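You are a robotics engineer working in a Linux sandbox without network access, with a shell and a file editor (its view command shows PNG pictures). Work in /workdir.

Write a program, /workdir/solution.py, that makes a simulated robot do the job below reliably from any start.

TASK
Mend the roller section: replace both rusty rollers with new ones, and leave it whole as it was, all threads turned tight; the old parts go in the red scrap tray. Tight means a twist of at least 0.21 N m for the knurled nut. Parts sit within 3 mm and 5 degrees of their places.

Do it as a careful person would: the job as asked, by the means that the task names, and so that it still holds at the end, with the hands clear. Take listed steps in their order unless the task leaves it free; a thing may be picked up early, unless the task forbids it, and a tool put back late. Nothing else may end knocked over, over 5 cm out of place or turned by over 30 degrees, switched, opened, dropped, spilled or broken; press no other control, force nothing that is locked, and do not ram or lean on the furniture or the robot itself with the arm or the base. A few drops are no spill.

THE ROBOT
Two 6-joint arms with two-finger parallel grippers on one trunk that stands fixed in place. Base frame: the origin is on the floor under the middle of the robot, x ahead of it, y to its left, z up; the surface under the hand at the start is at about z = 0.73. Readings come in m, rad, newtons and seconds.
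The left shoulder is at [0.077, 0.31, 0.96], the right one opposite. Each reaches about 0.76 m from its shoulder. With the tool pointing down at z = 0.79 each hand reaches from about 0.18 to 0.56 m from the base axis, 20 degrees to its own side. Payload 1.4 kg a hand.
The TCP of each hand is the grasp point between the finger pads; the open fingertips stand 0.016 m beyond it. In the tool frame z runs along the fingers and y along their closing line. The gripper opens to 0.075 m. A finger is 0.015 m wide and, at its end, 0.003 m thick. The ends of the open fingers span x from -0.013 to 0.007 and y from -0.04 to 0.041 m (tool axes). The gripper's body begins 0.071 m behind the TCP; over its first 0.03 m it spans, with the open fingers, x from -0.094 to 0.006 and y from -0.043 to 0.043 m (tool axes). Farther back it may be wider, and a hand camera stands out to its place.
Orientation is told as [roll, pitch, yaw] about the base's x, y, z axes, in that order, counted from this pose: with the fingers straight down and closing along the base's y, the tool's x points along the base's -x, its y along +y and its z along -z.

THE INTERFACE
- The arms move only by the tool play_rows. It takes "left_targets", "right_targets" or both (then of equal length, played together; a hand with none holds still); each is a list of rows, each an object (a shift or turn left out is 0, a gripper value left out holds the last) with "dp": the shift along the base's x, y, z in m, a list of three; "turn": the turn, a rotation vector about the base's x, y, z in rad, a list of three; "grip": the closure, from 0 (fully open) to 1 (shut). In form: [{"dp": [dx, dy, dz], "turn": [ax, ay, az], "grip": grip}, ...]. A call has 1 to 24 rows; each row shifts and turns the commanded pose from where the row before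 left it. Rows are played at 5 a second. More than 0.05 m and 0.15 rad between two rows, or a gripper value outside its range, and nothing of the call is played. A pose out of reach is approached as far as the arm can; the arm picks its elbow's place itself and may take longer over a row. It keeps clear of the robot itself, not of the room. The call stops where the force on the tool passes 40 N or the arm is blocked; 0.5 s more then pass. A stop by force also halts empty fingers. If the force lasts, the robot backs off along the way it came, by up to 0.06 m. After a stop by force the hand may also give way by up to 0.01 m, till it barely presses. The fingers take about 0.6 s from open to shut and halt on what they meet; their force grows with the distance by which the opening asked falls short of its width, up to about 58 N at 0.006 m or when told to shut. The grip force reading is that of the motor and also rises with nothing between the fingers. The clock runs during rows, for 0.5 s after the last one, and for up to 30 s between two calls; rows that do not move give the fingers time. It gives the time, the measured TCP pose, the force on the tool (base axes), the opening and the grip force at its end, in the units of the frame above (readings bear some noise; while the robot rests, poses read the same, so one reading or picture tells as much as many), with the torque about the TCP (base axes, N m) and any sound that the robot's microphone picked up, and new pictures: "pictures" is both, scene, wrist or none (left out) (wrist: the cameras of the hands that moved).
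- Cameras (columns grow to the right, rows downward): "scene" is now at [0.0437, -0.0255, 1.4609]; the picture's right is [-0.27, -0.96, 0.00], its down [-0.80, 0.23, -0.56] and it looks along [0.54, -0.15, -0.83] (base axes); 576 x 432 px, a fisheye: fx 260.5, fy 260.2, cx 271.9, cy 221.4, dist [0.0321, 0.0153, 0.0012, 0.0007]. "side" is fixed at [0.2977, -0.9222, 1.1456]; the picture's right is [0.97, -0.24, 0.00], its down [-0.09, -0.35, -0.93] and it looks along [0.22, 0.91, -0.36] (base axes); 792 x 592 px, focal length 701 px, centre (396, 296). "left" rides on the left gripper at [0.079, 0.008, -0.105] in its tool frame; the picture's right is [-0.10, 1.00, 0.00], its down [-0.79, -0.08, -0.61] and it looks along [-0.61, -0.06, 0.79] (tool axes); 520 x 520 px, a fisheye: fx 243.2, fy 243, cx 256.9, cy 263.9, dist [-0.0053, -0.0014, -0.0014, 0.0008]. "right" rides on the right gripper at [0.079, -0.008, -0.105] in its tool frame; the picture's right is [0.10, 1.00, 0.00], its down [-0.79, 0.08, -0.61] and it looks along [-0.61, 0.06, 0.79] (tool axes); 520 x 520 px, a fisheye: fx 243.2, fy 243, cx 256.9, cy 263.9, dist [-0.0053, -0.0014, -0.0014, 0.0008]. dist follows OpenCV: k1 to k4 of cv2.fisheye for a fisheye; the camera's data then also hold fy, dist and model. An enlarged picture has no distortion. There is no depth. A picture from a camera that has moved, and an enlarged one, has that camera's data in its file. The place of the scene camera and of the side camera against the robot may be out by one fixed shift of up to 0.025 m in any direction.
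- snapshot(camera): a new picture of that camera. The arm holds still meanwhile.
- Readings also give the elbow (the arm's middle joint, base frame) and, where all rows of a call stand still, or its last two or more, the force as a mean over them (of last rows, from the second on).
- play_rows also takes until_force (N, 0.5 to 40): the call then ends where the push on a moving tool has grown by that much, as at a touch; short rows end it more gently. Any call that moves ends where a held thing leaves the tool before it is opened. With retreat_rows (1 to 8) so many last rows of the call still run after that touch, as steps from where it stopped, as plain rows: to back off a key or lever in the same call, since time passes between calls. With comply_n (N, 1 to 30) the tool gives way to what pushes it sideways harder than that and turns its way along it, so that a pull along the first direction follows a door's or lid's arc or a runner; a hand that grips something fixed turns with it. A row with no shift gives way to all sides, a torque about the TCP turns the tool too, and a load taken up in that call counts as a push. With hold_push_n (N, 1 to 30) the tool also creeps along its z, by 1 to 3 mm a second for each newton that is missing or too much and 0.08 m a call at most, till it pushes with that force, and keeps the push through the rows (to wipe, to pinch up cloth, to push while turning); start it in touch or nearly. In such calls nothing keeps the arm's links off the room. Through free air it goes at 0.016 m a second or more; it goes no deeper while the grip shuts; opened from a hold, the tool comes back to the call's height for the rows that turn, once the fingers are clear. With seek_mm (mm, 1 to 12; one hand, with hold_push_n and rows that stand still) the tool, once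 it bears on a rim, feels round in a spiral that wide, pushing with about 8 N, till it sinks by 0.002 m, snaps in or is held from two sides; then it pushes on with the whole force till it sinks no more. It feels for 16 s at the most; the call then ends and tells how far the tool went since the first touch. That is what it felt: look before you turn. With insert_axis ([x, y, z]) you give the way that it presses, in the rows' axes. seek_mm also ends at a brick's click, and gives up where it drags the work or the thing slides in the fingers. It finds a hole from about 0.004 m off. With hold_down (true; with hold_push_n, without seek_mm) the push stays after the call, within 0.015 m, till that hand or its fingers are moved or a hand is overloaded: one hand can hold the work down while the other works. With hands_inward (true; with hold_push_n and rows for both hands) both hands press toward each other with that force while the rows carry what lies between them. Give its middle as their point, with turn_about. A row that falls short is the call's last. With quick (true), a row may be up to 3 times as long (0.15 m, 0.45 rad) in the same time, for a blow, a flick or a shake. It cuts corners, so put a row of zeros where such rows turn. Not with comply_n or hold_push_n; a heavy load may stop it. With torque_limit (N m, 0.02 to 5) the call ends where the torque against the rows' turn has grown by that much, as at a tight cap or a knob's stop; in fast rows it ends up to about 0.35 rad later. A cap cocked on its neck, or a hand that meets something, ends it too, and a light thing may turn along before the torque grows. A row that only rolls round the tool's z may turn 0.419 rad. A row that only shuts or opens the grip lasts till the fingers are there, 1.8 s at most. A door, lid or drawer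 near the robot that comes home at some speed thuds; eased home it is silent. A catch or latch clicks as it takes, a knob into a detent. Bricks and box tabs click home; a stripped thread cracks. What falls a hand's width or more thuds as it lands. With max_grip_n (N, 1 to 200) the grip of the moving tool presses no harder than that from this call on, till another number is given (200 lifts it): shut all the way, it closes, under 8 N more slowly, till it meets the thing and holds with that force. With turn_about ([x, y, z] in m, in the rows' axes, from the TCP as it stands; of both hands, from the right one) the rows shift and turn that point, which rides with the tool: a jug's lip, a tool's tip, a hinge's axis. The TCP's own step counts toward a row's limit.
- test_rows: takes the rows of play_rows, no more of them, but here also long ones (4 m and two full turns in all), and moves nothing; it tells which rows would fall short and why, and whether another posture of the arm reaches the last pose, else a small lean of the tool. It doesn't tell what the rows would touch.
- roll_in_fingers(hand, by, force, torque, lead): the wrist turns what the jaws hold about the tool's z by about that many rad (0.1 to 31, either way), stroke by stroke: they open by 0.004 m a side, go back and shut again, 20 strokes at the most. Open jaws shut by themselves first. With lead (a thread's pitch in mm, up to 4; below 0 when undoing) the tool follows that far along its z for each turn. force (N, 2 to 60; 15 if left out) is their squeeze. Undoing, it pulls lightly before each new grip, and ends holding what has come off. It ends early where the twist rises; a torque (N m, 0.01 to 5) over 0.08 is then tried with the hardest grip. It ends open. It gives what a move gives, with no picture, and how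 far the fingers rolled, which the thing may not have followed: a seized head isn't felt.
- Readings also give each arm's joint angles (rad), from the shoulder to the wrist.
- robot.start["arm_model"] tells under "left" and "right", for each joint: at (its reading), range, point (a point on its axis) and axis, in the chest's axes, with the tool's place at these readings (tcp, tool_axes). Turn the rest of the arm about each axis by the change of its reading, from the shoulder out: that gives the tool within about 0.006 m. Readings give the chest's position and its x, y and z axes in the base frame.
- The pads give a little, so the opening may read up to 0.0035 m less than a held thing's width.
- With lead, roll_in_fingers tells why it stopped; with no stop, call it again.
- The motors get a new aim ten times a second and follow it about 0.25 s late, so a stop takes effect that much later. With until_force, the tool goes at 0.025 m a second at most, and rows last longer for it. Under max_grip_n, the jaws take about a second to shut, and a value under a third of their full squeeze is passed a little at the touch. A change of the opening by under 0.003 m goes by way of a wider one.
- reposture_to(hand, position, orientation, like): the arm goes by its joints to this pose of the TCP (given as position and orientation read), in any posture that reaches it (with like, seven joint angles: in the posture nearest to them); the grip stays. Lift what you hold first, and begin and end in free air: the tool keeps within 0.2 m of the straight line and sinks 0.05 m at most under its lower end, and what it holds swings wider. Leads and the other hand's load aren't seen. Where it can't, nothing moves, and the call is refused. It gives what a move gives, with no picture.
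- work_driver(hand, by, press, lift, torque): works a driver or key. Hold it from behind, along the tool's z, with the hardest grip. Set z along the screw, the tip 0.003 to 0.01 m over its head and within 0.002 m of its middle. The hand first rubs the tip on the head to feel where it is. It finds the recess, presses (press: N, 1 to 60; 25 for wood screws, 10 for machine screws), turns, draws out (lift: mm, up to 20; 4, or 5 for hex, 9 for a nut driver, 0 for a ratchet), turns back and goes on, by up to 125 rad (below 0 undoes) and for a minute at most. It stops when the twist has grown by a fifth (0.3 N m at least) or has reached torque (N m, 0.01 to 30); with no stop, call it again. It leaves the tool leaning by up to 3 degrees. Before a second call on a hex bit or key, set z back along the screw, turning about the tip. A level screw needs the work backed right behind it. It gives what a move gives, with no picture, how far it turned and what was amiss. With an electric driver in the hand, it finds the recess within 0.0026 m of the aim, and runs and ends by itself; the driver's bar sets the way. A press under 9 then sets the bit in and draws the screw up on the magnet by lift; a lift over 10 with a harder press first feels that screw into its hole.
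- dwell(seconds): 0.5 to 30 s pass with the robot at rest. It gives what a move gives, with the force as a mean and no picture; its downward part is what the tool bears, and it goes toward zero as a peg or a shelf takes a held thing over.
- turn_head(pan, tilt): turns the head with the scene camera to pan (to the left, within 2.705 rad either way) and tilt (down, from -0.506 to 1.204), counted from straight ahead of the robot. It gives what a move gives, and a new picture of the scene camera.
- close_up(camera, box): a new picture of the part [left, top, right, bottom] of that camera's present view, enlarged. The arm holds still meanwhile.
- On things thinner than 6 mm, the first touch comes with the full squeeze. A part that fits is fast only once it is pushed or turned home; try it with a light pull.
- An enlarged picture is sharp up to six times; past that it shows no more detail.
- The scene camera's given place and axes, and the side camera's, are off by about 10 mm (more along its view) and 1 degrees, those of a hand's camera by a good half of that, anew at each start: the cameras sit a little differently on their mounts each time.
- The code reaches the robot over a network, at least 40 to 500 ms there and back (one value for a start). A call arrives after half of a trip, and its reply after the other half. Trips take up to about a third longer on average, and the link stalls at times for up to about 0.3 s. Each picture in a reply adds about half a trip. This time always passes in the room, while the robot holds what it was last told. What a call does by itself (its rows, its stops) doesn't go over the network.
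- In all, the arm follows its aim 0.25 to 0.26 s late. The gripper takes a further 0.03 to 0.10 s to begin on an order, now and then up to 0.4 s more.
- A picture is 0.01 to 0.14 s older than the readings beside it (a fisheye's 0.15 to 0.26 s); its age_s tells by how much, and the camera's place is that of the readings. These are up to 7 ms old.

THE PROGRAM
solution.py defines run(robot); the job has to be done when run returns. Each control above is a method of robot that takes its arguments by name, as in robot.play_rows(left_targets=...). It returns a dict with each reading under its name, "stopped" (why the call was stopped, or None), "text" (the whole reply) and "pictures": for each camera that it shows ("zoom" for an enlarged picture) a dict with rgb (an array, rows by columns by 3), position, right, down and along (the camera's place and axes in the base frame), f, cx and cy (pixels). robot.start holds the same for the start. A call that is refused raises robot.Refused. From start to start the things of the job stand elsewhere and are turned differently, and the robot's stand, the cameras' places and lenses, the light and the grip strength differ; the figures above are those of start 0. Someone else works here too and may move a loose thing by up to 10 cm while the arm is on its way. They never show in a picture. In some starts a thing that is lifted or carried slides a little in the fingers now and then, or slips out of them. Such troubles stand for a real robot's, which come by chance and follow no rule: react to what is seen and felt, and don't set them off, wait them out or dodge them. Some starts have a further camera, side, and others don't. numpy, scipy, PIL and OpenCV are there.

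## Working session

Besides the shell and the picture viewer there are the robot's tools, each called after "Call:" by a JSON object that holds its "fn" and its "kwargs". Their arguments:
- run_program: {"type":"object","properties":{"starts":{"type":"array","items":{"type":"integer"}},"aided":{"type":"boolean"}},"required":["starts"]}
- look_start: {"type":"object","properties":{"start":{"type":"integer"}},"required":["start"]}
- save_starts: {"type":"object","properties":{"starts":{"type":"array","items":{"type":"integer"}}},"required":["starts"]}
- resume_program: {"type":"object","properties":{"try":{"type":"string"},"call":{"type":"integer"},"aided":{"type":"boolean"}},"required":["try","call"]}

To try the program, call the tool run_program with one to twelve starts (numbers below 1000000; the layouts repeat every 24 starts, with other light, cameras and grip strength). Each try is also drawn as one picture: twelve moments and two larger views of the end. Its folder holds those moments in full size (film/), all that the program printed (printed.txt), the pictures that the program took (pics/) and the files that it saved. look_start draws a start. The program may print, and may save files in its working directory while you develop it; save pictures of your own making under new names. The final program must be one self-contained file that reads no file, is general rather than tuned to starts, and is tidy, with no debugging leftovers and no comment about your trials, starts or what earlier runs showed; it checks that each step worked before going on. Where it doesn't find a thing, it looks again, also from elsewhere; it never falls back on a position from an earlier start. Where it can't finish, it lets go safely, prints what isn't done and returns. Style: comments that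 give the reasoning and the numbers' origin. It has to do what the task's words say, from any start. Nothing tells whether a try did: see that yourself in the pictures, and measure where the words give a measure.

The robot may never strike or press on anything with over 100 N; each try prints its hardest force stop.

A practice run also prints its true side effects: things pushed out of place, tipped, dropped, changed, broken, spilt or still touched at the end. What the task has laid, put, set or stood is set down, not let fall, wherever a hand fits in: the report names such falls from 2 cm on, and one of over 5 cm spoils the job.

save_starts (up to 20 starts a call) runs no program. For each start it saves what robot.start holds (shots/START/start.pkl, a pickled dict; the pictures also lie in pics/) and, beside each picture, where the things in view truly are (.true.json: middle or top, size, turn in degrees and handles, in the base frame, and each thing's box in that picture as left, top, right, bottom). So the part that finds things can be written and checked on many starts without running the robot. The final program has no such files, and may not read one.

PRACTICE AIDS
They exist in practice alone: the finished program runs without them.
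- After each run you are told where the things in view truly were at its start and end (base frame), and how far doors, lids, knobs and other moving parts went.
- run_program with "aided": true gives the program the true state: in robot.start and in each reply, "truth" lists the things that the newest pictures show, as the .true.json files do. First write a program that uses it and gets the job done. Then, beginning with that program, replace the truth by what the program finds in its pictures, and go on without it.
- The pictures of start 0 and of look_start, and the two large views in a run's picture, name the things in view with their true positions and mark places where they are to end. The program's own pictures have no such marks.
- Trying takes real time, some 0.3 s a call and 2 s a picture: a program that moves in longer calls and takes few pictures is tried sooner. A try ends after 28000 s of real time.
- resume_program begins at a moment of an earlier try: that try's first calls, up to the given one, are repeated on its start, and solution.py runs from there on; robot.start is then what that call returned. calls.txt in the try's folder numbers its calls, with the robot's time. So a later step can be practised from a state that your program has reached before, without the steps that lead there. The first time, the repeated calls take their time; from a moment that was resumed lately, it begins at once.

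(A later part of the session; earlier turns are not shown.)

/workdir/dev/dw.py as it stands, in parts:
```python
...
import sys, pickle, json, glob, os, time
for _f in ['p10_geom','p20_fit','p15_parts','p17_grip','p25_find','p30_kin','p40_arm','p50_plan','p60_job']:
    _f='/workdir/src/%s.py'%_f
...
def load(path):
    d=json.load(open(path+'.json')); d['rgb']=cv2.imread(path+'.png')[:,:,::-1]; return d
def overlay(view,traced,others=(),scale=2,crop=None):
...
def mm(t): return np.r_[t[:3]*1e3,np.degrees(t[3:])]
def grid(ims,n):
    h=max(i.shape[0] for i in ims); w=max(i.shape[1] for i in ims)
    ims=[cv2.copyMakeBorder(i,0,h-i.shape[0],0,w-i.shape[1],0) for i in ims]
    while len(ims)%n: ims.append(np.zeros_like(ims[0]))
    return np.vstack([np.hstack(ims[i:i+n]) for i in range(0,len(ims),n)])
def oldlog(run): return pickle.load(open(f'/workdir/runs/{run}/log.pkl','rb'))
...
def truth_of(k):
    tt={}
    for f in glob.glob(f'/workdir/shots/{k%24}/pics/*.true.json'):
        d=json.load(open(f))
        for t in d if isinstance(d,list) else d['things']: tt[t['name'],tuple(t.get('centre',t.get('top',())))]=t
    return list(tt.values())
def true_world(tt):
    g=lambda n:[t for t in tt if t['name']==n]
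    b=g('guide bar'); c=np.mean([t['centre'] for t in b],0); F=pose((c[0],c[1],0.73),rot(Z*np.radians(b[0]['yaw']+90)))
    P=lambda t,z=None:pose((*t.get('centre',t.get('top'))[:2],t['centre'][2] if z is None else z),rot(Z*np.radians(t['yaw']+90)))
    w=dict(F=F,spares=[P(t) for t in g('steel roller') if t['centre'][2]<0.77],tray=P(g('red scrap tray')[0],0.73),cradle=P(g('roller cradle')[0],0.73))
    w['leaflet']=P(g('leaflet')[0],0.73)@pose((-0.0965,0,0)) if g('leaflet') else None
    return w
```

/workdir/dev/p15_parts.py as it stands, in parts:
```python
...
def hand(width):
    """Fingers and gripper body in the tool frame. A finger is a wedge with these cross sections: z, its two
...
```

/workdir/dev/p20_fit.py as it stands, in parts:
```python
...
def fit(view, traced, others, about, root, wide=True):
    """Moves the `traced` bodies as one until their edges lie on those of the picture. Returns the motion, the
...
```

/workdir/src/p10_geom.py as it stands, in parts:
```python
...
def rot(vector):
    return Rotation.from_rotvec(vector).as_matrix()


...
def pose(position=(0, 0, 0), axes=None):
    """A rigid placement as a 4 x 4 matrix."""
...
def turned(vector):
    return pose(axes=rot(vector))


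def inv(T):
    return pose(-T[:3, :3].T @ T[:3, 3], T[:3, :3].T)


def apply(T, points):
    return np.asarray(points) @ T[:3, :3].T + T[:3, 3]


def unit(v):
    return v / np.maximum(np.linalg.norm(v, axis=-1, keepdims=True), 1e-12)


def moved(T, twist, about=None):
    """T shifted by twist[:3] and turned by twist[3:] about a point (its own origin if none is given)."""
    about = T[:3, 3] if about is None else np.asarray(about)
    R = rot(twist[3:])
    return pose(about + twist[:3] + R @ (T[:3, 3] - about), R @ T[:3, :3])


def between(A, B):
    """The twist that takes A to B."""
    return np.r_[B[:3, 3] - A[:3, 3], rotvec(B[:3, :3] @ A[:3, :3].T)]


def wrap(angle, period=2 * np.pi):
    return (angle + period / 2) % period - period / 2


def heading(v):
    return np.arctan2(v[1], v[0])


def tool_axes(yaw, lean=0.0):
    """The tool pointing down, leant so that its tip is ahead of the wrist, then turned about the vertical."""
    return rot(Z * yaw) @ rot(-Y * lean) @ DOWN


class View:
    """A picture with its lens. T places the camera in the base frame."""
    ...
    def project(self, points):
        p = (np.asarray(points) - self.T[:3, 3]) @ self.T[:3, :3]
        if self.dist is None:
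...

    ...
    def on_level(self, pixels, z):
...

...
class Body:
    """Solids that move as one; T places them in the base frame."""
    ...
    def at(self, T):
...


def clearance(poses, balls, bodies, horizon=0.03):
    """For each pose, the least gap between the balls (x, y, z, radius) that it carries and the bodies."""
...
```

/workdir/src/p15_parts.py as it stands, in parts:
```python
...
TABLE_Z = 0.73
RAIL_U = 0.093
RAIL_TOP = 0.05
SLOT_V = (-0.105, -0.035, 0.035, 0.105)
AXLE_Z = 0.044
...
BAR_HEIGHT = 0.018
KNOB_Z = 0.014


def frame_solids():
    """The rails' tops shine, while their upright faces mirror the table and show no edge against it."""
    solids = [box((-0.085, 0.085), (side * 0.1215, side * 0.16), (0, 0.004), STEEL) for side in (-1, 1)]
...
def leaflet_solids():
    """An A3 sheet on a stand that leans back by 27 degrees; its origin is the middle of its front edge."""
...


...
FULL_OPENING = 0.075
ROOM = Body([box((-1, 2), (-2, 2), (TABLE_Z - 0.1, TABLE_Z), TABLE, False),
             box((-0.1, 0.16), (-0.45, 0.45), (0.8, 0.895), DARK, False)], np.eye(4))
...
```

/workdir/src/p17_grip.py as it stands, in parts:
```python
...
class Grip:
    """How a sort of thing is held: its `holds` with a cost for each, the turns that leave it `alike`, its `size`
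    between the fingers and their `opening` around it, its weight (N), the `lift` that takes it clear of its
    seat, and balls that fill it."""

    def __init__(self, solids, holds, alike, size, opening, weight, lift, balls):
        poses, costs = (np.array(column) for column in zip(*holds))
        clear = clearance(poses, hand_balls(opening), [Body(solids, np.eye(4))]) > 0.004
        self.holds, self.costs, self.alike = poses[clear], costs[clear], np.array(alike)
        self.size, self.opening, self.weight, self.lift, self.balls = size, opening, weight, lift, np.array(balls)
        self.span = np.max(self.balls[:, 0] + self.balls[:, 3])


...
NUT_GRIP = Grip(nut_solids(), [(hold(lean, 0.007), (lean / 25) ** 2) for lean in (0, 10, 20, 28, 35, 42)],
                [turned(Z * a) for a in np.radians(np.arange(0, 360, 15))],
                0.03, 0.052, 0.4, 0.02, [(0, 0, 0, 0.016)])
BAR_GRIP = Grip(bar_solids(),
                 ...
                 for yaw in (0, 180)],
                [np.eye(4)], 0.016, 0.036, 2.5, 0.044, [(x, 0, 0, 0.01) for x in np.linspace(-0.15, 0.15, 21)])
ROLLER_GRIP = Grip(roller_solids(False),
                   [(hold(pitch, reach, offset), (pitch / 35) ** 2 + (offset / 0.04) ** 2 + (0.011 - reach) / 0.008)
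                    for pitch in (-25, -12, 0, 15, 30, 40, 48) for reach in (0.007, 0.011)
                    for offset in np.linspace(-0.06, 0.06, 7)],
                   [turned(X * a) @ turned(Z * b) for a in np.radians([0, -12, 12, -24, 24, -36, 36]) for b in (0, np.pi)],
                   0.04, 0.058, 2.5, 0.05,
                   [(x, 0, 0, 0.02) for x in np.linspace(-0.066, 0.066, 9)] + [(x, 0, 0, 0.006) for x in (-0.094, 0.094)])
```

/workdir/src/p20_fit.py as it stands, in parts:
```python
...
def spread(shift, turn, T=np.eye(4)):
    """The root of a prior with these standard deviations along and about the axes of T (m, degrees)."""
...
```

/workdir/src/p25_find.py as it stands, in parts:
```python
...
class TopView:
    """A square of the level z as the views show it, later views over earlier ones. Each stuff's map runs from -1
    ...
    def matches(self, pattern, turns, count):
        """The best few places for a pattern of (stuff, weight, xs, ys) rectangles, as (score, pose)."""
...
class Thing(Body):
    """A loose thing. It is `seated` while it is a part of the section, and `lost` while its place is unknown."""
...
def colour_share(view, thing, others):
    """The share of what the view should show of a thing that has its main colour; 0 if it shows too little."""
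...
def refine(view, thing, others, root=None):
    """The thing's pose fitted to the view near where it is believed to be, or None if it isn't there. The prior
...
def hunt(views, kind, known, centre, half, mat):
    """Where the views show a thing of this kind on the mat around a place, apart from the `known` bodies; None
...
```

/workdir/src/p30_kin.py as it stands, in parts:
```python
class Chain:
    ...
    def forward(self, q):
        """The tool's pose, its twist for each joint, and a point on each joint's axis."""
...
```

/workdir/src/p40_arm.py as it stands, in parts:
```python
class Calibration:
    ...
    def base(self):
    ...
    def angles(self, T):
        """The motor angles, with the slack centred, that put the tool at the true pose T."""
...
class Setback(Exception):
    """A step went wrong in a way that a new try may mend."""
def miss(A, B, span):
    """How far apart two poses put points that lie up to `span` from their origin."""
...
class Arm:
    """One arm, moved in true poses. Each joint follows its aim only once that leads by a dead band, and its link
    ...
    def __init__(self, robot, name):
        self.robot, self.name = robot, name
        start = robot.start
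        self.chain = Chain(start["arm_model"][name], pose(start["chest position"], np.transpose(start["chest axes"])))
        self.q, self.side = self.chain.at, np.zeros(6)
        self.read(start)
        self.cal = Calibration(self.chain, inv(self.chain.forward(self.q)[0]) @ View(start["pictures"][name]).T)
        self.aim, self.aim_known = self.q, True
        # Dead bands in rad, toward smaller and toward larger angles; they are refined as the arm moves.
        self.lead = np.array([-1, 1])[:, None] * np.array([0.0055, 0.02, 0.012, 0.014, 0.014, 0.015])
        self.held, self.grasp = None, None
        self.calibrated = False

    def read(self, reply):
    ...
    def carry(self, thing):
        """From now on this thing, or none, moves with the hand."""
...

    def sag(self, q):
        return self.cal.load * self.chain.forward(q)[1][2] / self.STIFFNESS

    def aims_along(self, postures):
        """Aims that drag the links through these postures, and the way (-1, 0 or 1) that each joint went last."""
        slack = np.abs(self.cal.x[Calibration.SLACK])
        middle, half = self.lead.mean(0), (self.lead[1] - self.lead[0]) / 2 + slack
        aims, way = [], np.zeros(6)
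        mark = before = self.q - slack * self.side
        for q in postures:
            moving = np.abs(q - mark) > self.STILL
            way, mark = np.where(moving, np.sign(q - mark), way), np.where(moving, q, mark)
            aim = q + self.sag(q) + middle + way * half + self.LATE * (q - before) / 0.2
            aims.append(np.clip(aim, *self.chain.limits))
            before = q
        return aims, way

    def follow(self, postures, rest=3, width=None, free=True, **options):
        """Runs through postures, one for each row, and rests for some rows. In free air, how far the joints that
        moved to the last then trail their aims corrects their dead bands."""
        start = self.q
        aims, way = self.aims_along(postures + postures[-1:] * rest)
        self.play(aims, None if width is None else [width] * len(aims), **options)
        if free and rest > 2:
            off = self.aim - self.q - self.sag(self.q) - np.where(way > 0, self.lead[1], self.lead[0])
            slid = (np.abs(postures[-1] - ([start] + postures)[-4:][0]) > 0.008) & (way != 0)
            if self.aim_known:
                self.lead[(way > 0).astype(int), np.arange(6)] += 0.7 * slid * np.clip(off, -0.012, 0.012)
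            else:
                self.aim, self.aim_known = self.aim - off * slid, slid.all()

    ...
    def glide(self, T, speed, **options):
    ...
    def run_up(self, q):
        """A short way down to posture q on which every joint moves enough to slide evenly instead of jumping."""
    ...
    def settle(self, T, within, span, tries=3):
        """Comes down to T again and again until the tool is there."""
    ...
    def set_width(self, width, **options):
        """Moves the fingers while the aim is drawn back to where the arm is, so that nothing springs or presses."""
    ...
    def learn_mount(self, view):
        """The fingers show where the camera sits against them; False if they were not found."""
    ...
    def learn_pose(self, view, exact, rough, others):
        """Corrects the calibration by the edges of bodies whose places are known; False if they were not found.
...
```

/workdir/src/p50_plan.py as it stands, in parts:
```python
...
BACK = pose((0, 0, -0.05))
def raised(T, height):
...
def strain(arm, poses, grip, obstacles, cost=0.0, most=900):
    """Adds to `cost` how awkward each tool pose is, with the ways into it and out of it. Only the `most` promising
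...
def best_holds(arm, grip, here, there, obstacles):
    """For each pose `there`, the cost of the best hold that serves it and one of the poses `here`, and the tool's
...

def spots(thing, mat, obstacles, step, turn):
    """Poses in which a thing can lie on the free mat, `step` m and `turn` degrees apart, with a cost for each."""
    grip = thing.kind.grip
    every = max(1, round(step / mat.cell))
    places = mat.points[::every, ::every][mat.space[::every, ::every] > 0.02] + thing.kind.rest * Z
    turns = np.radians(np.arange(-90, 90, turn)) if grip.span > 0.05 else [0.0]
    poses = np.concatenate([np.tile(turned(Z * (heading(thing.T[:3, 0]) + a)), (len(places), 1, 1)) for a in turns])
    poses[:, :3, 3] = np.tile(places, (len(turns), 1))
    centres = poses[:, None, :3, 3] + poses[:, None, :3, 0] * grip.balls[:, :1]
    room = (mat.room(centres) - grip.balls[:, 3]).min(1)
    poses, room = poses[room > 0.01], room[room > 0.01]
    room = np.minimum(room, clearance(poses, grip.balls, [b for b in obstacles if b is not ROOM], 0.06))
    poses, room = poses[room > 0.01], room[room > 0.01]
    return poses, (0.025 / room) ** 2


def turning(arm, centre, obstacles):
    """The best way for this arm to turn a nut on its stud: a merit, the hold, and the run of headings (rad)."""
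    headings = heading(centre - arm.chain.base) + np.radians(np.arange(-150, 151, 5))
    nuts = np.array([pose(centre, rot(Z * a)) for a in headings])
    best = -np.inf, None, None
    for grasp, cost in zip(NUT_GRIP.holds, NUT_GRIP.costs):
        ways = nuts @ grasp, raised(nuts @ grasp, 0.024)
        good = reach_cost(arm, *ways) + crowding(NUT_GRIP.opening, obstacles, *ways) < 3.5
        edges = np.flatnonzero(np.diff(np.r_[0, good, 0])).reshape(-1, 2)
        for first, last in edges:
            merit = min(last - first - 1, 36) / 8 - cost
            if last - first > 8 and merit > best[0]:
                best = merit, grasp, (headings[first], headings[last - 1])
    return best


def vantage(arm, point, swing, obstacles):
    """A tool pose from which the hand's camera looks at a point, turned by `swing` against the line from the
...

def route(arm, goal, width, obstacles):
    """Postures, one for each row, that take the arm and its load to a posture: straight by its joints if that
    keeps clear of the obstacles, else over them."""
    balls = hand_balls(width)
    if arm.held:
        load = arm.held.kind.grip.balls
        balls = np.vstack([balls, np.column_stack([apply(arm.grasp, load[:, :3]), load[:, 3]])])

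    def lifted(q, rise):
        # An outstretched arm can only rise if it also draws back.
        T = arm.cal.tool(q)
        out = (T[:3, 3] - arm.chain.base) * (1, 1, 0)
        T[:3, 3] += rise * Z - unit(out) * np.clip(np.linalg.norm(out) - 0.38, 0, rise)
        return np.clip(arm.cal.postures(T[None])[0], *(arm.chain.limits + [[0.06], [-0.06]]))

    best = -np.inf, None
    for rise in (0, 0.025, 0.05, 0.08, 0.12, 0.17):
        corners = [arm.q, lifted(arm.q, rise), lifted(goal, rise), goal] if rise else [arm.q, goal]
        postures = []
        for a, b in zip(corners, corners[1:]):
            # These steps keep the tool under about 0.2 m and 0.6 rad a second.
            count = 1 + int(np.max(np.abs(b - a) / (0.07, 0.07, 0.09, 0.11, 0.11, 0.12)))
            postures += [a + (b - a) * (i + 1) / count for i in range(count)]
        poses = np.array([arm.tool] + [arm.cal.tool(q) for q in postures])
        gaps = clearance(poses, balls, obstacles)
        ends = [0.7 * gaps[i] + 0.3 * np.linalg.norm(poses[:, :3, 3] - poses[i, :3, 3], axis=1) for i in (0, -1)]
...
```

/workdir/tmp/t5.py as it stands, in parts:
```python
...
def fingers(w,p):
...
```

```bash
cd /workdir; python3 - <<'E'
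p='/workdir/src/p17_grip.py'; s=open(p).read()
s=s.replace('''    seat, and balls that fill it."""

    def __init__(self, solids, holds, alike, size, opening, weight, lift, balls):''','''    seat, how far it may `slide` in the hand (m, degrees; tool axes), and balls that fill it."""

    def __init__(self, solids, holds, alike, size, opening, weight, lift, slide, balls):''')
s=s.replace('''        self.size, self.opening, self.weight, self.lift, self.balls = size, opening, weight, lift, np.array(balls)
''','''        self.size, self.opening, self.weight, self.lift, self.slide = size, opening, weight, lift, slide
        self.balls = np.array(balls)
''')
s=s.replace("0.03, 0.052, 0.4, 0.02, [","0.03, 0.052, 0.4, 0.016, ((0.003, 0.001, 0.0015), (0.5, 3, 0)), [")
s=s.replace("[np.eye(4)], 0.016, 0.036, 2.5, 0.044, [","[np.eye(4)], 0.016, 0.036, 2.5, 0.042, ((0.006, 0.0015, 0.003), (7, 4, 1)),\n                [")
s=s.replace("0.04, 0.058, 2.5, 0.05,\n","0.04, 0.058, 2.5, 0.045, ((0.008, 0.0015, 0.004), (0, 5, 1.5)),\n")
open(p,'w').write(s)
p='/workdir/src/p40_arm.py'; s=open(p).read()
s=s.replace('''    def sag(self, q):
        return self.cal.load * self.chain.forward(q)[1][2] / self.STIFFNESS

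    def aims_along(self, postures):''','''    def sag(self, q, push=0.0):
        """What the aims need to bear the load, less a downward push (N) that the tool is to give."""
        return (self.cal.load - push) * self.chain.forward(q)[1][2] / self.STIFFNESS

    def aims_along(self, postures, push=0.0):''')
s=s.replace("aim = q + self.sag(q) + middle","aim = q + self.sag(q, push) + middle")
s=s.replace("width=None, free=True, **options):","width=None, free=True, push=0.0, **options):")
s=s.replace("self.aims_along(postures + postures[-1:] * rest)","self.aims_along(postures + postures[-1:] * rest, push)")
s=s.replace("        self.calibrated = False\n","")
open(p,'w').write(s)
E
cat > src/p60_job.py <<'E'


class GiveUp(Exception):
    """A step can't be done."""


class Bench:
    """What is known of the things on the table, and the looking that keeps it true."""

    MIDDLE, HALF = np.array([0.45, 0.08]), 0.7

    def __init__(self, robot):
        self.robot = robot
        self.arms = [Arm(robot, name) for name in ("right", "left")]
        self.out = list(self.arms)
        self.fixtures, self.things = [ROOM], []
        self.frame, self.mat = None, None
        self.scene_fix = np.eye(4)

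    def bodies(self, *without):
        return [b for b in self.fixtures + [t for t in self.things if not t.lost] if b not in without]

    def all_of(self, kind, seated=None):
        return [t for t in self.things if t.kind is kind and seated in (None, t.seated)]

    def travel(self, arm, q, width=None):
        arm.follow(route(arm, q, max(arm.width, width or 0), self.bodies(arm.held)), width=width)

    def stow(self, arm):
        """Swings an arm out to its own side, where it is clear of the other one and of the scene camera's view."""
        if arm in self.out:
            yaw = np.sign(arm.chain.base[1]) * np.radians(75)
            self.travel(arm, arm.cal.angles(pose(arm.chain.base + rot(Z * yaw) @ (0.33, 0, 0.08), tool_axes(yaw, 0.26))))
            self.out.remove(arm)

    def go(self, arm, T, width=None):
        """Takes a tool to a pose over the table; only one arm is there at a time."""
        for other in self.arms:
            if other is not arm:
                self.stow(other)
        self.out = [arm]
        self.travel(arm, arm.cal.angles(T), width)

    def enlarged(self, whole, points):
        pixels = whole.project(points)
        corners = np.clip([pixels.min(0), pixels.max(0)], 0, np.array(whole.rgb.shape[1::-1]) - 1).astype(int)
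        view = View(self.robot.close_up(camera="scene", box=corners.ravel().tolist())["pictures"]["zoom"])
        view.T = self.scene_fix @ view.T
        return view

    def scene(self):
        """The whole table from the head, and enlarged views of its right, middle and left."""
        for arm in self.arms:
            self.stow(arm)
        whole = View(self.robot.turn_head(pan=0.1, tilt=1.0)["pictures"]["scene"])
        whole.T = self.scene_fix @ whole.T
        return [whole] + [self.enlarged(whole, [(x, y, TABLE_Z) for x in (0.15, 0.45, 0.8) for y in ys])
                          for ys in ((-0.65, -0.15), (-0.25, 0.3), (0.2, 0.8))]

    def find_section(self, views):
        """Finds the section by its yellow bars. That it stands level on the table also corrects the scene camera."""
        score, F = TopView(views, TABLE_Z + 0.06, self.MIDDLE, self.HALF).matches(FRAME_PATTERN, HALF_TURN, 1)[0]
        F[2, 3] = TABLE_Z
        if F[:3, 0] @ F[:3, 3] < TABLE_Z * F[2, 0]:
            F = F @ turned(Z * np.pi)
        view = self.enlarged(views[0], apply(F, [(u, v, 0.03) for u in (-0.16, 0.16) for v in (-0.22, 0.22)]))
        fixed = [Body(frame_solids(), F)] + [Thing(BAR, F @ seat, True) for seat in BAR_SEATS]
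        motion, share, _ = fit(view, fixed, [], F[:3, 3], spread((0.012, 0.012, 0.015), (1, 1, 2)))
        F = motion @ F
        rust = [colour_share(view, Thing(OLD_ROLLER, F @ seat), []) for seat in ROLLER_SEATS]
        if score < 0.35 or share < 0.4 or sorted(rust)[2] < 0.3:
            raise Setback("the roller section was not found")
        parts = [Thing(OLD_ROLLER if r >= sorted(rust)[2] else NEW_ROLLER, F @ seat, True)
                 for r, seat in zip(rust, ROLLER_SEATS)]
        parts += [Thing(kind, F @ seat, True) for kind, seats in ((BAR, BAR_SEATS), (NUT, NUT_SEATS)) for seat in seats]
        frame = Body(frame_solids(), F)
        motion = fit(view, [frame, *parts], [], F[:3, 3], spread(0.005, 1), np.zeros(6))[0]
        F = motion @ F
        level = moved(np.eye(4), np.r_[0, 0, 0, np.cross(F[:3, 2], Z)], view.T[:3, 3])
        level = raised(level, TABLE_Z - apply(level, F[:3, 3])[2])
        for body in (frame, *parts):
            body.T = level @ motion @ body.T
        for each in views:
            each.T = level @ each.T
        self.scene_fix, self.frame = level @ self.scene_fix, frame
        self.fixtures.append(frame)
        self.things += parts

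    def survey(self):
        views = self.scene()
        self.find_section(views)
        self.mat = Mat(views, self.MIDDLE, self.HALF)
        # The leaflet stands behind the section and faces the robot; it is only an obstacle.
        top = TopView(views, TABLE_Z, apply(self.frame.T, (0.18, 0, 0)), 0.4, self.bodies(ROOM))
        score, T = top.matches(LEAFLET_PATTERN, heading(self.frame.T[:3, 0]) + np.radians(np.arange(-24, 25, 3)), 1)[0]
        if score > 0.3:
            self.fixtures.append(Body(leaflet_solids(), T))
        for kind in (TRAY, NEW_ROLLER, NEW_ROLLER, CRADLE):
            self.things.append(Thing(kind, self.frame.T))
            self.things[-1].lost = True
            self.spot(self.things[-1], views, self.MIDDLE, self.HALF)
        self.mat.survey(self.bodies(ROOM))

    def spot(self, thing, views, centre, half):
        """Hunts for a thing in these views; True if it was found. What it may lie in or on hides nothing."""
        known = [b for b in self.bodies(ROOM, thing, *self.all_of(TRAY), *self.all_of(CRADLE))]
        T = hunt(views, thing.kind, known + [arm.body() for arm in self.out], centre, half, self.mat)
        if T is not None:
            thing.T, thing.lost = T, False
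        return T is not None

    def look(self, arm, mount=False):
        """A picture from a hand. The frame, where it shows, corrects the arm's calibration."""
        view = arm.look()
        if mount and not arm.learn_mount(view):
            raise Setback("the fingers were not seen")
        seated = [t for t in self.things if t.seated]
        exact = [self.frame] + [t for t in seated if t.kind is BAR]
        view.placed = arm.learn_pose(view, exact, [t for t in seated if t not in exact], self.bodies(*exact, *seated, ROOM))
        return view

    def look_at(self, arm, point, swing, mount=False):
        T = vantage(arm, point, swing, self.bodies())
        if T is None:
            raise Setback("there is no place to look from")
        self.go(arm, T, FULL_OPENING)
        return self.look(arm, mount)

    def calibrate(self, arm):
        """Views of the section from three sides tell the arm's errors apart, and may show what it hid before."""
        for swing in (0.0, 0.9, -0.9):
            view = self.look_at(arm, self.frame.T[:3, 3], swing, swing == 0)
            if not view.placed:
                raise Setback(f"the {arm.name} hand's camera did not find the section")
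            for thing in self.things:
                if thing.lost and thing.kind is not CRADLE:
                    self.spot(thing, [view], self.frame.T[:3, 3], 0.35)

    def nearest_arm(self, point):
        return min(self.arms, key=lambda arm: np.linalg.norm(point - arm.chain.base))

    def locate(self, arm, thing):
        """Brings a loose thing's place up to date from where the hand is; it may have been moved by a hand's width."""
        view = self.look(arm)
        T = refine(view, thing, [arm.body(), *self.bodies(thing, ROOM)])
        if T is not None:
            thing.T = T
        elif not self.spot(thing, [view], thing.T[:3, 3], 0.28):
            thing.lost = True
            raise Setback(f"the {thing.kind.name} is not where it was")

    def search(self, thing):
        """Looks for a lost thing: around its last place, from the head, then all over the mat."""
        def found_near(point, swing):
            return self.spot(thing, [self.look_at(self.nearest_arm(point), point, swing)], point, 0.35)

        if any(found_near(thing.T[:3, 3], swing) for swing in (0.0, 0.8, -0.8)):
            return
        if self.spot(thing, self.scene(), self.MIDDLE, self.HALF):
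            return
        if not any(found_near(apply(self.frame.T, (u, v, 0)), 0.0) for v in (-0.4, -0.15, 0.15, 0.4) for u in (-0.15, 0.1)):
            raise GiveUp(f"a {thing.kind.name} could not be found")

    def check_grasp(self, arm):
        """Measures how the held thing sits in the fingers."""
        thing, view = arm.held, self.look(arm)
        root = spread(*thing.kind.grip.slide, arm.tool)
        root[:3] += np.cross(root[3:].T, thing.T[:3, 3] - arm.tool[:3, 3]).T
        others = [arm.body(), *self.bodies(thing, ROOM)]
        for scale in (1, 2.5):
            T = refine(view, thing, others, scale * root)
            if T is not None:
                thing.T = T
                return arm.carry(thing)
        raise Setback(f"the {thing.kind.name} does not show in the fingers as it should")


class Job(Bench):
    """The moves of the repair."""

    def attempt(self, step, *args):
        """Does a step, with new tries after setbacks."""
        for _ in range(8):
            try:
                return step(*args)
            except Setback as setback:
                reason = setback
                self.recover()
        raise GiveUp(reason)

    def recover(self):
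        """Brings the working hand into free air, with its load if it still has it."""
        for arm in self.out:
            if arm.held and arm.width < arm.held.kind.grip.size - 0.005:
                arm.held.lost = True
                arm.carry(None)
            for _ in range(3):
                try:
                    if not arm.held:
                        arm.set_width(min(FULL_OPENING, max(arm.width + 0.02, 0.04)))
                    if arm.tool[2, 3] < TABLE_Z + 0.11 or not arm.aim_known:
                        arm.follow(route(arm, lifted(arm, arm.q, 0.05), arm.width, []) + arm.run_up(lifted(arm, arm.q, 0.05)))
                    break
                except Setback:
                    continue

    def reach(self, arm, thing, T):
        """Puts the open fingers around a thing at the tool pose T, which follows the thing if that is a little off."""
        grip, before = thing.kind.grip, thing.T
        self.go(arm, T @ BACK, grip.opening)
        if thing.seated:
            self.look(arm)
        else:
            self.locate(arm, thing)
        if miss(before, thing.T, grip.span) > 0.006:
            return False
        T = thing.T @ inv(before) @ T
        arm.settle(T @ BACK, 0.002, 0.03)
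        arm.glide(T, 0.04)
        if miss(arm.tool, T, 0.03) > 0.005:
            raise Setback(f"the fingers did not get around the {thing.kind.name}")
        return True

    def seize(self, arm, thing):
        grip = thing.kind.grip
        arm.set_width(0.0)
        # The pads give, so that a held thing reads up to 3.5 mm too thin.
        if not -0.004 < arm.width - grip.size < 0.005:
            raise Setback(f"the fingers did not close on the {thing.kind.name}")
        arm.carry(thing)
        thing.seated = False
        height = thing.T[2, 3]
        arm.glide(raised(arm.tool, grip.lift), 0.03, free=False)
        if thing.T[2, 3] - height < 0.6 * grip.lift:
            raise Setback(f"the {thing.kind.name} sticks")
        self.check_grasp(arm)

    def lower(self, arm, goals, costs, within):
        """Sets the held thing down at the best of some poses, aimed to `within` m; returns that pose."""
        thing, grip = arm.held, arm.held.kind.grip
        cost = strain(arm, goals @ inv(arm.grasp), grip, self.bodies(thing), costs)
        if not np.isfinite(cost.min()):
            return None
        goal = goals[cost.argmin()]
        above = raised(goal, grip.lift)
        self.go(arm, above @ inv(arm.grasp))
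        for _ in range(4):
            self.check_grasp(arm)
            if miss(thing.T, above, grip.span) < within:
                break
            arm.settle(above @ inv(arm.grasp), within, grip.span)
        arm.glide(raised(goal, -0.002) @ inv(arm.grasp), 0.025, free=False, rest=1)
        arm.glide(raised(goal, -0.002) @ inv(arm.grasp), 0.025, free=False, push=3.0)
        if thing.T[2, 3] - goal[2, 3] > 0.002 + within:
            raise Setback(f"the {thing.kind.name} did not go down into its place")
        return goal

    def let_go(self, arm, grip):
        arm.carry(None)
        arm.set_width(grip.opening)
        arm.glide(arm.tool @ BACK, 0.06)

    def places(self, thing, step, turn):
        """Free places on the mat for a thing; near ones are the cheaper."""
        poses, costs = spots(thing, self.mat, self.bodies(thing), step, turn)
        costs += 5 * np.linalg.norm(poses[:, :3, 3] - thing.T[:3, 3], axis=1) + 0.5 * (1 - poses[:, :3, 0] @ thing.T[:3, 0])
        kept = np.argsort(costs)[:300]
        return poses[kept], costs[kept]

    def plan(self, thing, goals, costs):
        """The arm and the tool pose to take a thing with, and where that arm is to put it: at the goals if one arm
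        can do it all, else at a stop from which either can take it on."""
        grip, obstacles = thing.kind.grip, self.bodies(thing)
        options = []
        for arm in self.arms:
            cost, tools = best_holds(arm, grip, thing.T[None], goals, obstacles)
            cost += costs + (arm not in self.out)
            options.append((cost.min(), arm, tools[cost.argmin()], goals, costs))
        # A way that strains the arm badly is worse than a second pick, which counts as 6.
        if min(option[0] for option in options) > 12:
            stops, onward = self.places(thing, 0.04, 30)
            if grip is ROLLER_GRIP:
                empty = [self.frame.T @ seat for seat in ROLLER_SEATS if not self.filled(self.frame.T @ seat, thing)]
                stops, onward = np.array([*stops, *empty]), np.r_[onward, np.zeros(len(empty))]
            onward += 6 + np.min([best_holds(arm, grip, goals, stops, obstacles)[0] for arm in self.arms], 0)
            for arm in self.arms:
                cost, tools = best_holds(arm, grip, thing.T[None], stops, obstacles)
                options.append(((cost + onward).min(), arm, tools[(cost + onward).argmin()], stops, onward))
        best = min(options, key=lambda option: option[0])
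        if not np.isfinite(best[0]):
            raise Setback(f"no way was found to move the {thing.kind.name}")
        return best[1:]

    def filled(self, seat, but=None):
        return any(np.linalg.norm(t.T[:3, 3] - seat[:3, 3]) < 0.02 for t in self.things if t is not but and not t.lost)

    def move(self, thing, choose_goals, within):
        """Takes a thing to one of the poses that `choose_goals` gives with their costs."""
        grip = thing.kind.grip
        for _ in range(10):
            if thing.lost:
                self.search(thing)
            stops, costs = goals, _ = choose_goals(thing)
            arm = next((arm for arm in self.arms if arm.held is thing), None)
            if arm is None:
                arm, T, stops, costs = self.plan(thing, goals, costs)
                if not self.reach(arm, thing, T):
                    continue
                self.seize(arm, thing)
            final = stops is goals
            if self.lower(arm, *variants(grip, stops, costs), within if final else 0.002) is None:
                final = False
                if self.lower(arm, *variants(grip, *self.places(thing, 0.03, 30)), 0.004) is None:
                    raise Setback(f"there is no place to set the {thing.kind.name} down")
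            self.let_go(arm, grip)
            self.locate(arm, thing)
            if final:
                return
        raise Setback(f"the {thing.kind.name} did not get to its place")

    def park(self, thing):
        self.move(thing, lambda t: self.places(t, 0.015, 15), 0.004)

    def scrap(self, roller):
        tray = self.all_of(TRAY)[0]
        if tray.lost:
            self.search(tray)
        self.look_at(self.nearest_arm(tray.T[:3, 3]), tray.T[:3, 3], 0.0)
        for thing in (tray, *[t for t in self.all_of(OLD_ROLLER, False) if t is not roller]):
            self.locate(self.out[0], thing)

        def in_tray(thing):
            # Side by side along the tray, with room for the fingers toward the walls and between the two.
            poses = np.array([tray.T @ pose((x, y, 0.023)) for x in (-0.008, 0, 0.008) for y in (-0.036, 0.036, 0)])
            gap = clearance(poses, ROLLER_GRIP.balls, self.bodies(thing, tray, ROOM))
            return poses, np.where(gap > 0.004, [0.2, 0.2, 3, 0, 0, 3, 0.2, 0.2, 3], np.inf)

        self.move(roller, in_tray, 0.004)

    def seat(self, thing, seat, within):
        """Puts a part in its place in the section and makes sure that it sits there."""
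        self.move(thing, lambda t: (seat[None], np.zeros(1)), within)
        if misfit(thing, seat) > 1:
            raise Setback(f"the {thing.kind.name} does not sit right")
        thing.seated = True
        if thing.kind is BAR:
            thing.T = seat

    def turning(self, seat, nut):
        options = [(*turning(arm, seat[:3, 3], self.bodies(nut)), arm) for arm in self.arms]
        merit, grasp, window, arm = max(options, key=lambda option: option[0] + (option[3] in self.out))
        if grasp is None:
            raise GiveUp("a nut is out of reach")
        return Wrench(arm, seat, grasp, window)

    def unscrew(self, nut, seat):
        wrench = self.turning(seat, nut)
        arm = wrench.arm
        self.reach(arm, nut, wrench.tool(wrench.middle, nut.T[2, 3] - seat[2, 3]))
        wrench.swing(wrench.first)
        turns = (nut.T[2, 3] - seat[2, 3]) / THREAD_PITCH
        while turns < 2.5 * THREAD_TURNS:
            turns += wrench.stroke(wrench.last, min(turns, THREAD_TURNS), KNOB_SQUEEZE)
            nut.T = raised(seat, min(turns, THREAD_TURNS) * THREAD_PITCH)
            if turns > THREAD_TURNS and wrench.comes_off():
                nut.T, nut.seated = arm.tool @ inv(wrench.grasp), False
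                arm.carry(nut)
                arm.set_width(0.0)
                return self.check_grasp(arm)
            wrench.swing(wrench.first)
        raise GiveUp("a nut does not come off")

    def screw_on(self, nut, seat):
        wrench = self.turning(seat, nut)
        arm = wrench.arm
        if nut.lost:
            self.search(nut)
        while arm.held is not nut:
            poses = nut.T @ NUT_GRIP.alike @ wrench.grasp
            cost = strain(arm, poses, NUT_GRIP, self.bodies(nut))
            if self.reach(arm, nut, poses[cost.argmin()]):
                self.seize(arm, nut)
        start = raised(wrench.tool(wrench.last, 0) @ inv(wrench.grasp), THREAD_TURNS * THREAD_PITCH)
        self.lower(arm, start[None], np.zeros(1), 0.0006)
        arm.carry(None)
        turns = THREAD_TURNS
        while turns > -1:
            turns += wrench.stroke(wrench.first, max(turns, 0), KNOB_SQUEEZE)
            wrench.swing(wrench.last)
        wrench.swing(wrench.middle)
        nut.T, nut.seated = seat, True
        self.let_go(arm, NUT_GRIP)
        self.look(arm)

    def steps(self):
        """The repair as (what is to be done, step, arguments); the parts are known after the first step."""
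        yield "find the parts", self.survey
        for arm in sorted(self.arms, key=lambda arm: -np.linalg.norm(self.frame.T[:3, 3] - arm.chain.base)):
            yield "measure the arms", self.calibrate, arm
        nuts, bars, olds = ([(t, t.T) for t in self.all_of(kind)] for kind in (NUT, BAR, OLD_ROLLER))
        for nut, seat in nuts:
            yield "take the nuts off", self.unscrew, nut, seat
            yield "take the nuts off", self.park, nut
        for bar, _ in bars:
            yield "take the bars off", self.park, bar
        for old, _ in olds:
            yield "put the rusty rollers in the tray", self.scrap, old
        for new, (_, seat) in zip(self.spares(), olds):
            yield "fit the new rollers", self.seat, new, seat, 0.0015
        for bar, seat in bars[::-1]:
            yield "put the bars back", self.seat, bar, seat, 0.0008
        for nut, seat in nuts[::-1]:
            yield "screw the nuts tight", self.screw_on, nut, seat
        for arm in self.arms:
            yield "clear the hands", self.stow, arm

    def spares(self):
        return self.all_of(NEW_ROLLER, False)


def run(robot):
    job = Job(robot)
    for task, *step in job.steps():
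        try:
            job.attempt(*step)
        except GiveUp as reason:
            print(f"Not done: could not {task} ({reason}).")
            return
E
cat > src/p55_nut.py <<'E'


# The studs are M8 with the standard pitch; a nut is free once it has risen by 7.5 mm.
THREAD_PITCH = 0.00125
THREAD_TURNS = 6
# Asked for this width, the fingers press the 30 mm knob with about 18 N.
KNOB_SQUEEZE = 0.0263


class Wrench:
    """Turns a nut about its stud, stroke by stroke, within a window of headings."""

    def __init__(self, arm, seat, grasp, window):
        self.arm, self.centre, self.grasp = arm, seat[:3, 3], grasp
        self.first, self.last = window
        self.middle = np.mean(window)
        self.rise = 0.0

    def tool(self, angle, rise):
        return pose(self.centre + rise * Z, rot(Z * angle)) @ self.grasp

    @property
    def angle(self):
        return self.middle + wrap(heading((self.arm.tool @ inv(self.grasp))[:3, 0]) - self.middle)

    def arc(self, end, rise, width, wait):
        """Gives the fingers `wait` rows to get to their width, then turns to a heading."""
        start = self.angle
        # A leaning hand swings the whole arm, so it takes smaller steps.
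        step = 0.33 / (1 + 2.2 * np.arccos(-self.grasp[2, 2]))
        shares = np.linspace(0, 1, 2 + int(abs(end - start) / step))
        postures = [self.arm.cal.angles(self.tool(start + s * (end - start), self.rise + s * (rise - self.rise)))
                    for s in shares]
        self.arm.follow(postures[:1] * (wait - 1) + postures, 1, width, free=False, quick=True)
        self.rise = rise
        return (self.angle - start) / (2 * np.pi)

    def swing(self, end):
        self.arc(end, self.rise, NUT_GRIP.opening, 2)

    def stroke(self, end, turns, width):
        """Grips a nut that stands `turns` over its seat and turns it to a heading; returns the turns made."""
        self.rise = turns * THREAD_PITCH
        turns = np.clip(turns + (end - self.angle) / (2 * np.pi), 0, THREAD_TURNS)
        made = self.arc(end, turns * THREAD_PITCH, width, 3)
        if abs(self.arm.width - NUT_GRIP.size) > 0.003:
            raise Setback("the fingers lost the nut")
        return made

    def comes_off(self):
        """A light pull; the hand stays up if the nut came along."""
        before = self.arm.tool
        self.arm.glide(raised(before, NUT_GRIP.lift), 0.03, free=False)
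        if self.arm.tool[2, 3] - before[2, 3] > 0.7 * NUT_GRIP.lift:
            return True
        self.arm.glide(before, 0.08, free=False, rest=0)
        return False
E
python3 - <<'E'
p='/workdir/src/p50_plan.py'; s=open(p).read()
a=s.index('    def lifted(q, rise):'); b=s.index('    best = -np.inf, None\n    for rise')
s=s[:a]+s[b:]
s=s.replace('lifted(arm.q, rise), lifted(goal, rise)','lifted(arm, arm.q, rise), lifted(arm, goal, rise)')
s=s.replace('def route(','''def lifted(arm, q, rise):
    """A posture with the tool higher up; an outstretched arm can only rise if it also draws back."""
    T = arm.cal.tool(q)
    out = (T[:3, 3] - arm.chain.base) * (1, 1, 0)
    T[:3, 3] += rise * Z - unit(out) * np.clip(np.linalg.norm(out) - 0.38, 0, rise)
    return np.clip(arm.cal.postures(T[None])[0], *(arm.chain.limits + [[0.06], [-0.06]]))


def route(''')
s=s.replace('def spots(','''def variants(grip, poses, costs):
    """All the poses that come to the same as these, with their costs."""
    return (poses[:, None] @ grip.alike).reshape(-1, 4, 4), np.repeat(costs, len(grip.alike))


def misfit(thing, seat):
    """How far a part is from its seat, as a share of the 3 mm and 5 degrees allowed."""
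    axis = 2 if thing.kind is NUT else 0
    angle = np.arcsin(min(1, np.linalg.norm(np.cross(thing.T[:3, axis], seat[:3, axis]))))
    return max(np.linalg.norm(thing.T[:3, 3] - seat[:3, 3]) / 0.003, np.degrees(angle) / 5)


def spots(''')
open(p,'w').write(s)
p='/workdir/src/p15_parts.py'; s=open(p).read()
s=s.replace("KNOB_Z = 0.014\n","""KNOB_Z = 0.014
ROLLER_SEATS = [pose((0, v, AXLE_Z)) for v in SLOT_V]
BAR_SEATS = [pose((u, 0, RAIL_TOP + BAR_HEIGHT / 2), rot(Z * np.pi / 2)) for u in (-RAIL_U, RAIL_U)]
NUT_SEATS = [pose((u, 0, RAIL_TOP + BAR_HEIGHT + KNOB_Z)) for u in (-RAIL_U, RAIL_U)]
""")
open(p,'w').write(s)
E
sed -i "s/'p50_plan','p60_job'/'p50_plan','p55_nut','p60_job'/" dev/dw.py
cat > dev/t_survey.py <<'E'
exec(open('/workdir/dev/dw.py').read())
class R:
    def __init__(s,k):
        L=oldlog('009_start%d'%k); s.start=pickle.load(open(f'/workdir/shots/{k}/start.pkl','rb'))
        s.pics=[dict(list(e['pics'].values())[0]) for e in L['log'] if e['pics'] and e['name'] in('turn_head','close_up')]
        for p in s.pics: p['rgb']=cv2.imdecode(p['rgb'],1)
        s.i=0
    def turn_head(s,**k): s.i=1; return {'pictures':{'scene':s.pics[0]}}
    def close_up(s,**k):
        s.i+=1
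        if s.i<=4: return {'pictures':{'zoom':s.pics[s.i-1]}}
        v0=View(s.pics[0]); b=k['box']; c=v0.on_level(np.array([(b[0]+b[2])/2,(b[1]+b[3])/2]),0.76)
        return {'pictures':{'zoom':min(s.pics[1:],key=lambda p:np.linalg.norm(View(p).project(c)-View(p).c))}}
def rel(F,T): 
    A=inv(F)@T; return np.r_[A[:3,3]*1e3,np.degrees(wrap(heading(A[:3,0]),np.pi))]
if __name__=='__main__':
  for k in [4,5,6,7,10,13,14,16,18,19,20,21]:
    j=Job(R(k)); j.out=[]; t=time.time(); j.survey(); w=true_world(truth_of(k)); F=j.frame.T
    print(k,'%.1fs'%(time.time()-t),'F',mm(between(w['F'],F))[[0,1]].round(0),rel(w['F'],F)[3].round(1),'fix',mm(between(np.eye(4),j.scene_fix))[3:5].round(1),[t.kind.name[0] for t in j.things[:4]],end=' ')
    for t in j.things[8:]:
        if t.lost: print('|',t.kind.name,'LOST',end=' '); continue
        c={TRAY:[w['tray']],CRADLE:[w['cradle']],NEW_ROLLER:w['spares']}[t.kind]
        e=min([rel(F,t.T)-rel(w['F'],x) for x in c],key=lambda e:abs(e[:3]).sum()); e[3]=wrap(e[3],180)
        print('|',t.kind.name[0],e.round(0),end=' ')
    print('lf',(rel(F,j.fixtures[2].T)-(rel(w['F'],w['leaflet']) if w['leaflet'] is not None else 0)).round(0) if len(j.fixtures)>2 else None)
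E
python3 dev/t_survey.py
```

```text
Traceback (most recent call last):
  File "/workdir/dev/t_survey.py", line 18, in <module>
    j=Job(R(k)); j.out=[]; t=time.time(); j.survey(); w=true_world(truth_of(k)); F=j.frame.T
                                          ~~~~~~~~^^
  File "/workdir/src/p60_job.py", line 91, in survey
    self.find_section(views)
    ~~~~~~~~~~~~~~~~~^^^^^^^
  File "/workdir/src/p60_job.py", line 72, in find_section
    raise Setback("the roller section was not found")
Setback: the roller section was not found
```

```bash
cd /workdir; cat > /tmp/t.py <<'E'
__name__='x'
exec(open('/workdir/dev/t_survey.py').read())
ims=[]
for k in [4,5,6,7,10,13,14,16,18,19,20,21]:
    j=Job(R(k)); j.out=[]; views=j.scene(); w=true_world(truth_of(k))
    score, F = TopView(views, TABLE_Z + 0.06, j.MIDDLE, j.HALF).matches(FRAME_PATTERN, HALF_TURN, 1)[0]
    F[2,3]=TABLE_Z
    if F[:2,0]@F[:2,3]<0: F=F@turned(Z*np.pi)
    view = j.enlarged(views[0], apply(F, [(u, v, 0.03) for u in (-0.16, 0.16) for v in (-0.22, 0.22)]))
    fixed = [Body(frame_solids(), F)] + [Thing(BAR, F @ seat, True) for seat in BAR_SEATS]
    motion, share, _ = fit(view, fixed, [], F[:3, 3], spread((0.012, 0.012, 0.015), (1, 1, 2)))
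    F2=motion@F
    rust = [colour_share(view, Thing(OLD_ROLLER, F2 @ seat), []) for seat in ROLLER_SEATS]
    print(k,round(score,2),round(share,2),np.array(rust),mm(between(w['F'],F)),mm(between(w['F'],F2)),view.rgb.shape,view.f)
    ims.append(cv2.resize(overlay(view,[b.at(motion@b.T) for b in fixed]),None,fx=.5,fy=.5,interpolation=cv2.INTER_AREA))
cv2.imwrite('/tmp/o.png',grid(ims[:4],2))
E
python3 /tmp/t.py
```

```text
4 0.52 0.0 [0. 0. 0. 0.] [10.  0.  0.  0.  0.  0.] [10.  0.  0.  0.  0.  0.] (576, 576, 3) [549.6 549.6]
5 0.78 0.0 [0. 0. 0. 0.] [-10.  15.   0.   0.   0.   0.] [-10.  15.   0.   0.   0.   0.] (576, 576, 3) [552.4 552.4]
6 1.01 0.0 [0. 0. 0. 0.] [20. -5.  0.  0.  0.  0.] [20. -5.  0.  0.  0.  0.] (576, 576, 3) [550.3 550.3]
7 0.41 0.0 [0. 0. 0. 0.] [ 5.  0.  0.  0.  0. -4.] [ 5.  0.  0.  0.  0. -4.] (576, 576, 3) [550.3 550.3]
10 0.81 0.73 [0.   0.95 0.   0.97] [11.   7.5  0.   0.   0.  -1. ] [ 6.52  1.58 18.83  0.25 -0.3   0.61] (576, 576, 3) [552.4 552.4]
13 0.9 0.0 [0. 0. 0. 0.] [ 10. -30.   0.   0.   0.   0.] [ 10. -30.   0.   0.   0.   0.] (576, 576, 3) [552.4 552.4]
14 1.09 0.0 [0. 0. 0. 0.] [ 0. -5.  0.  0.  0.  0.] [ 0. -5.  0.  0.  0.  0.] (576, 576, 3) [551.6 551.6]
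16 0.53 0.0 [0. 0. 0. 0.] [30. 30.  0.  0.  0.  0.] [30. 30.  0.  0.  0.  0.] (576, 576, 3) [550.3 550.3]
18 0.69 0.0 [0. 0. 0. 0.] [10. 30.  0.  0.  0.  0.] [10. 30.  0.  0.  0.  0.] (576, 576, 3) [552.4 552.4]
19 0.97 0.0 [0. 0. 0. 0.] [ 20. -15.   0.   0.   0.   0.] [ 20. -15.   0.   0.   0.   0.] (576, 576, 3) [552.4 552.4]
20 0.86 0.0 [0. 0. 0. 0.] [0. 0. 0. 0. 0. 0.] [0. 0. 0. 0. 0. 0.] (576, 576, 3) [552.4 552.4]
21 0.82 0.71 [0.   0.92 0.   0.95] [ 5.5 24.   0.   0.   0.  -1. ] [ 2.11 19.73 17.61  0.5  -0.05  0.17] (576, 576, 3) [549.6 549.6]
```

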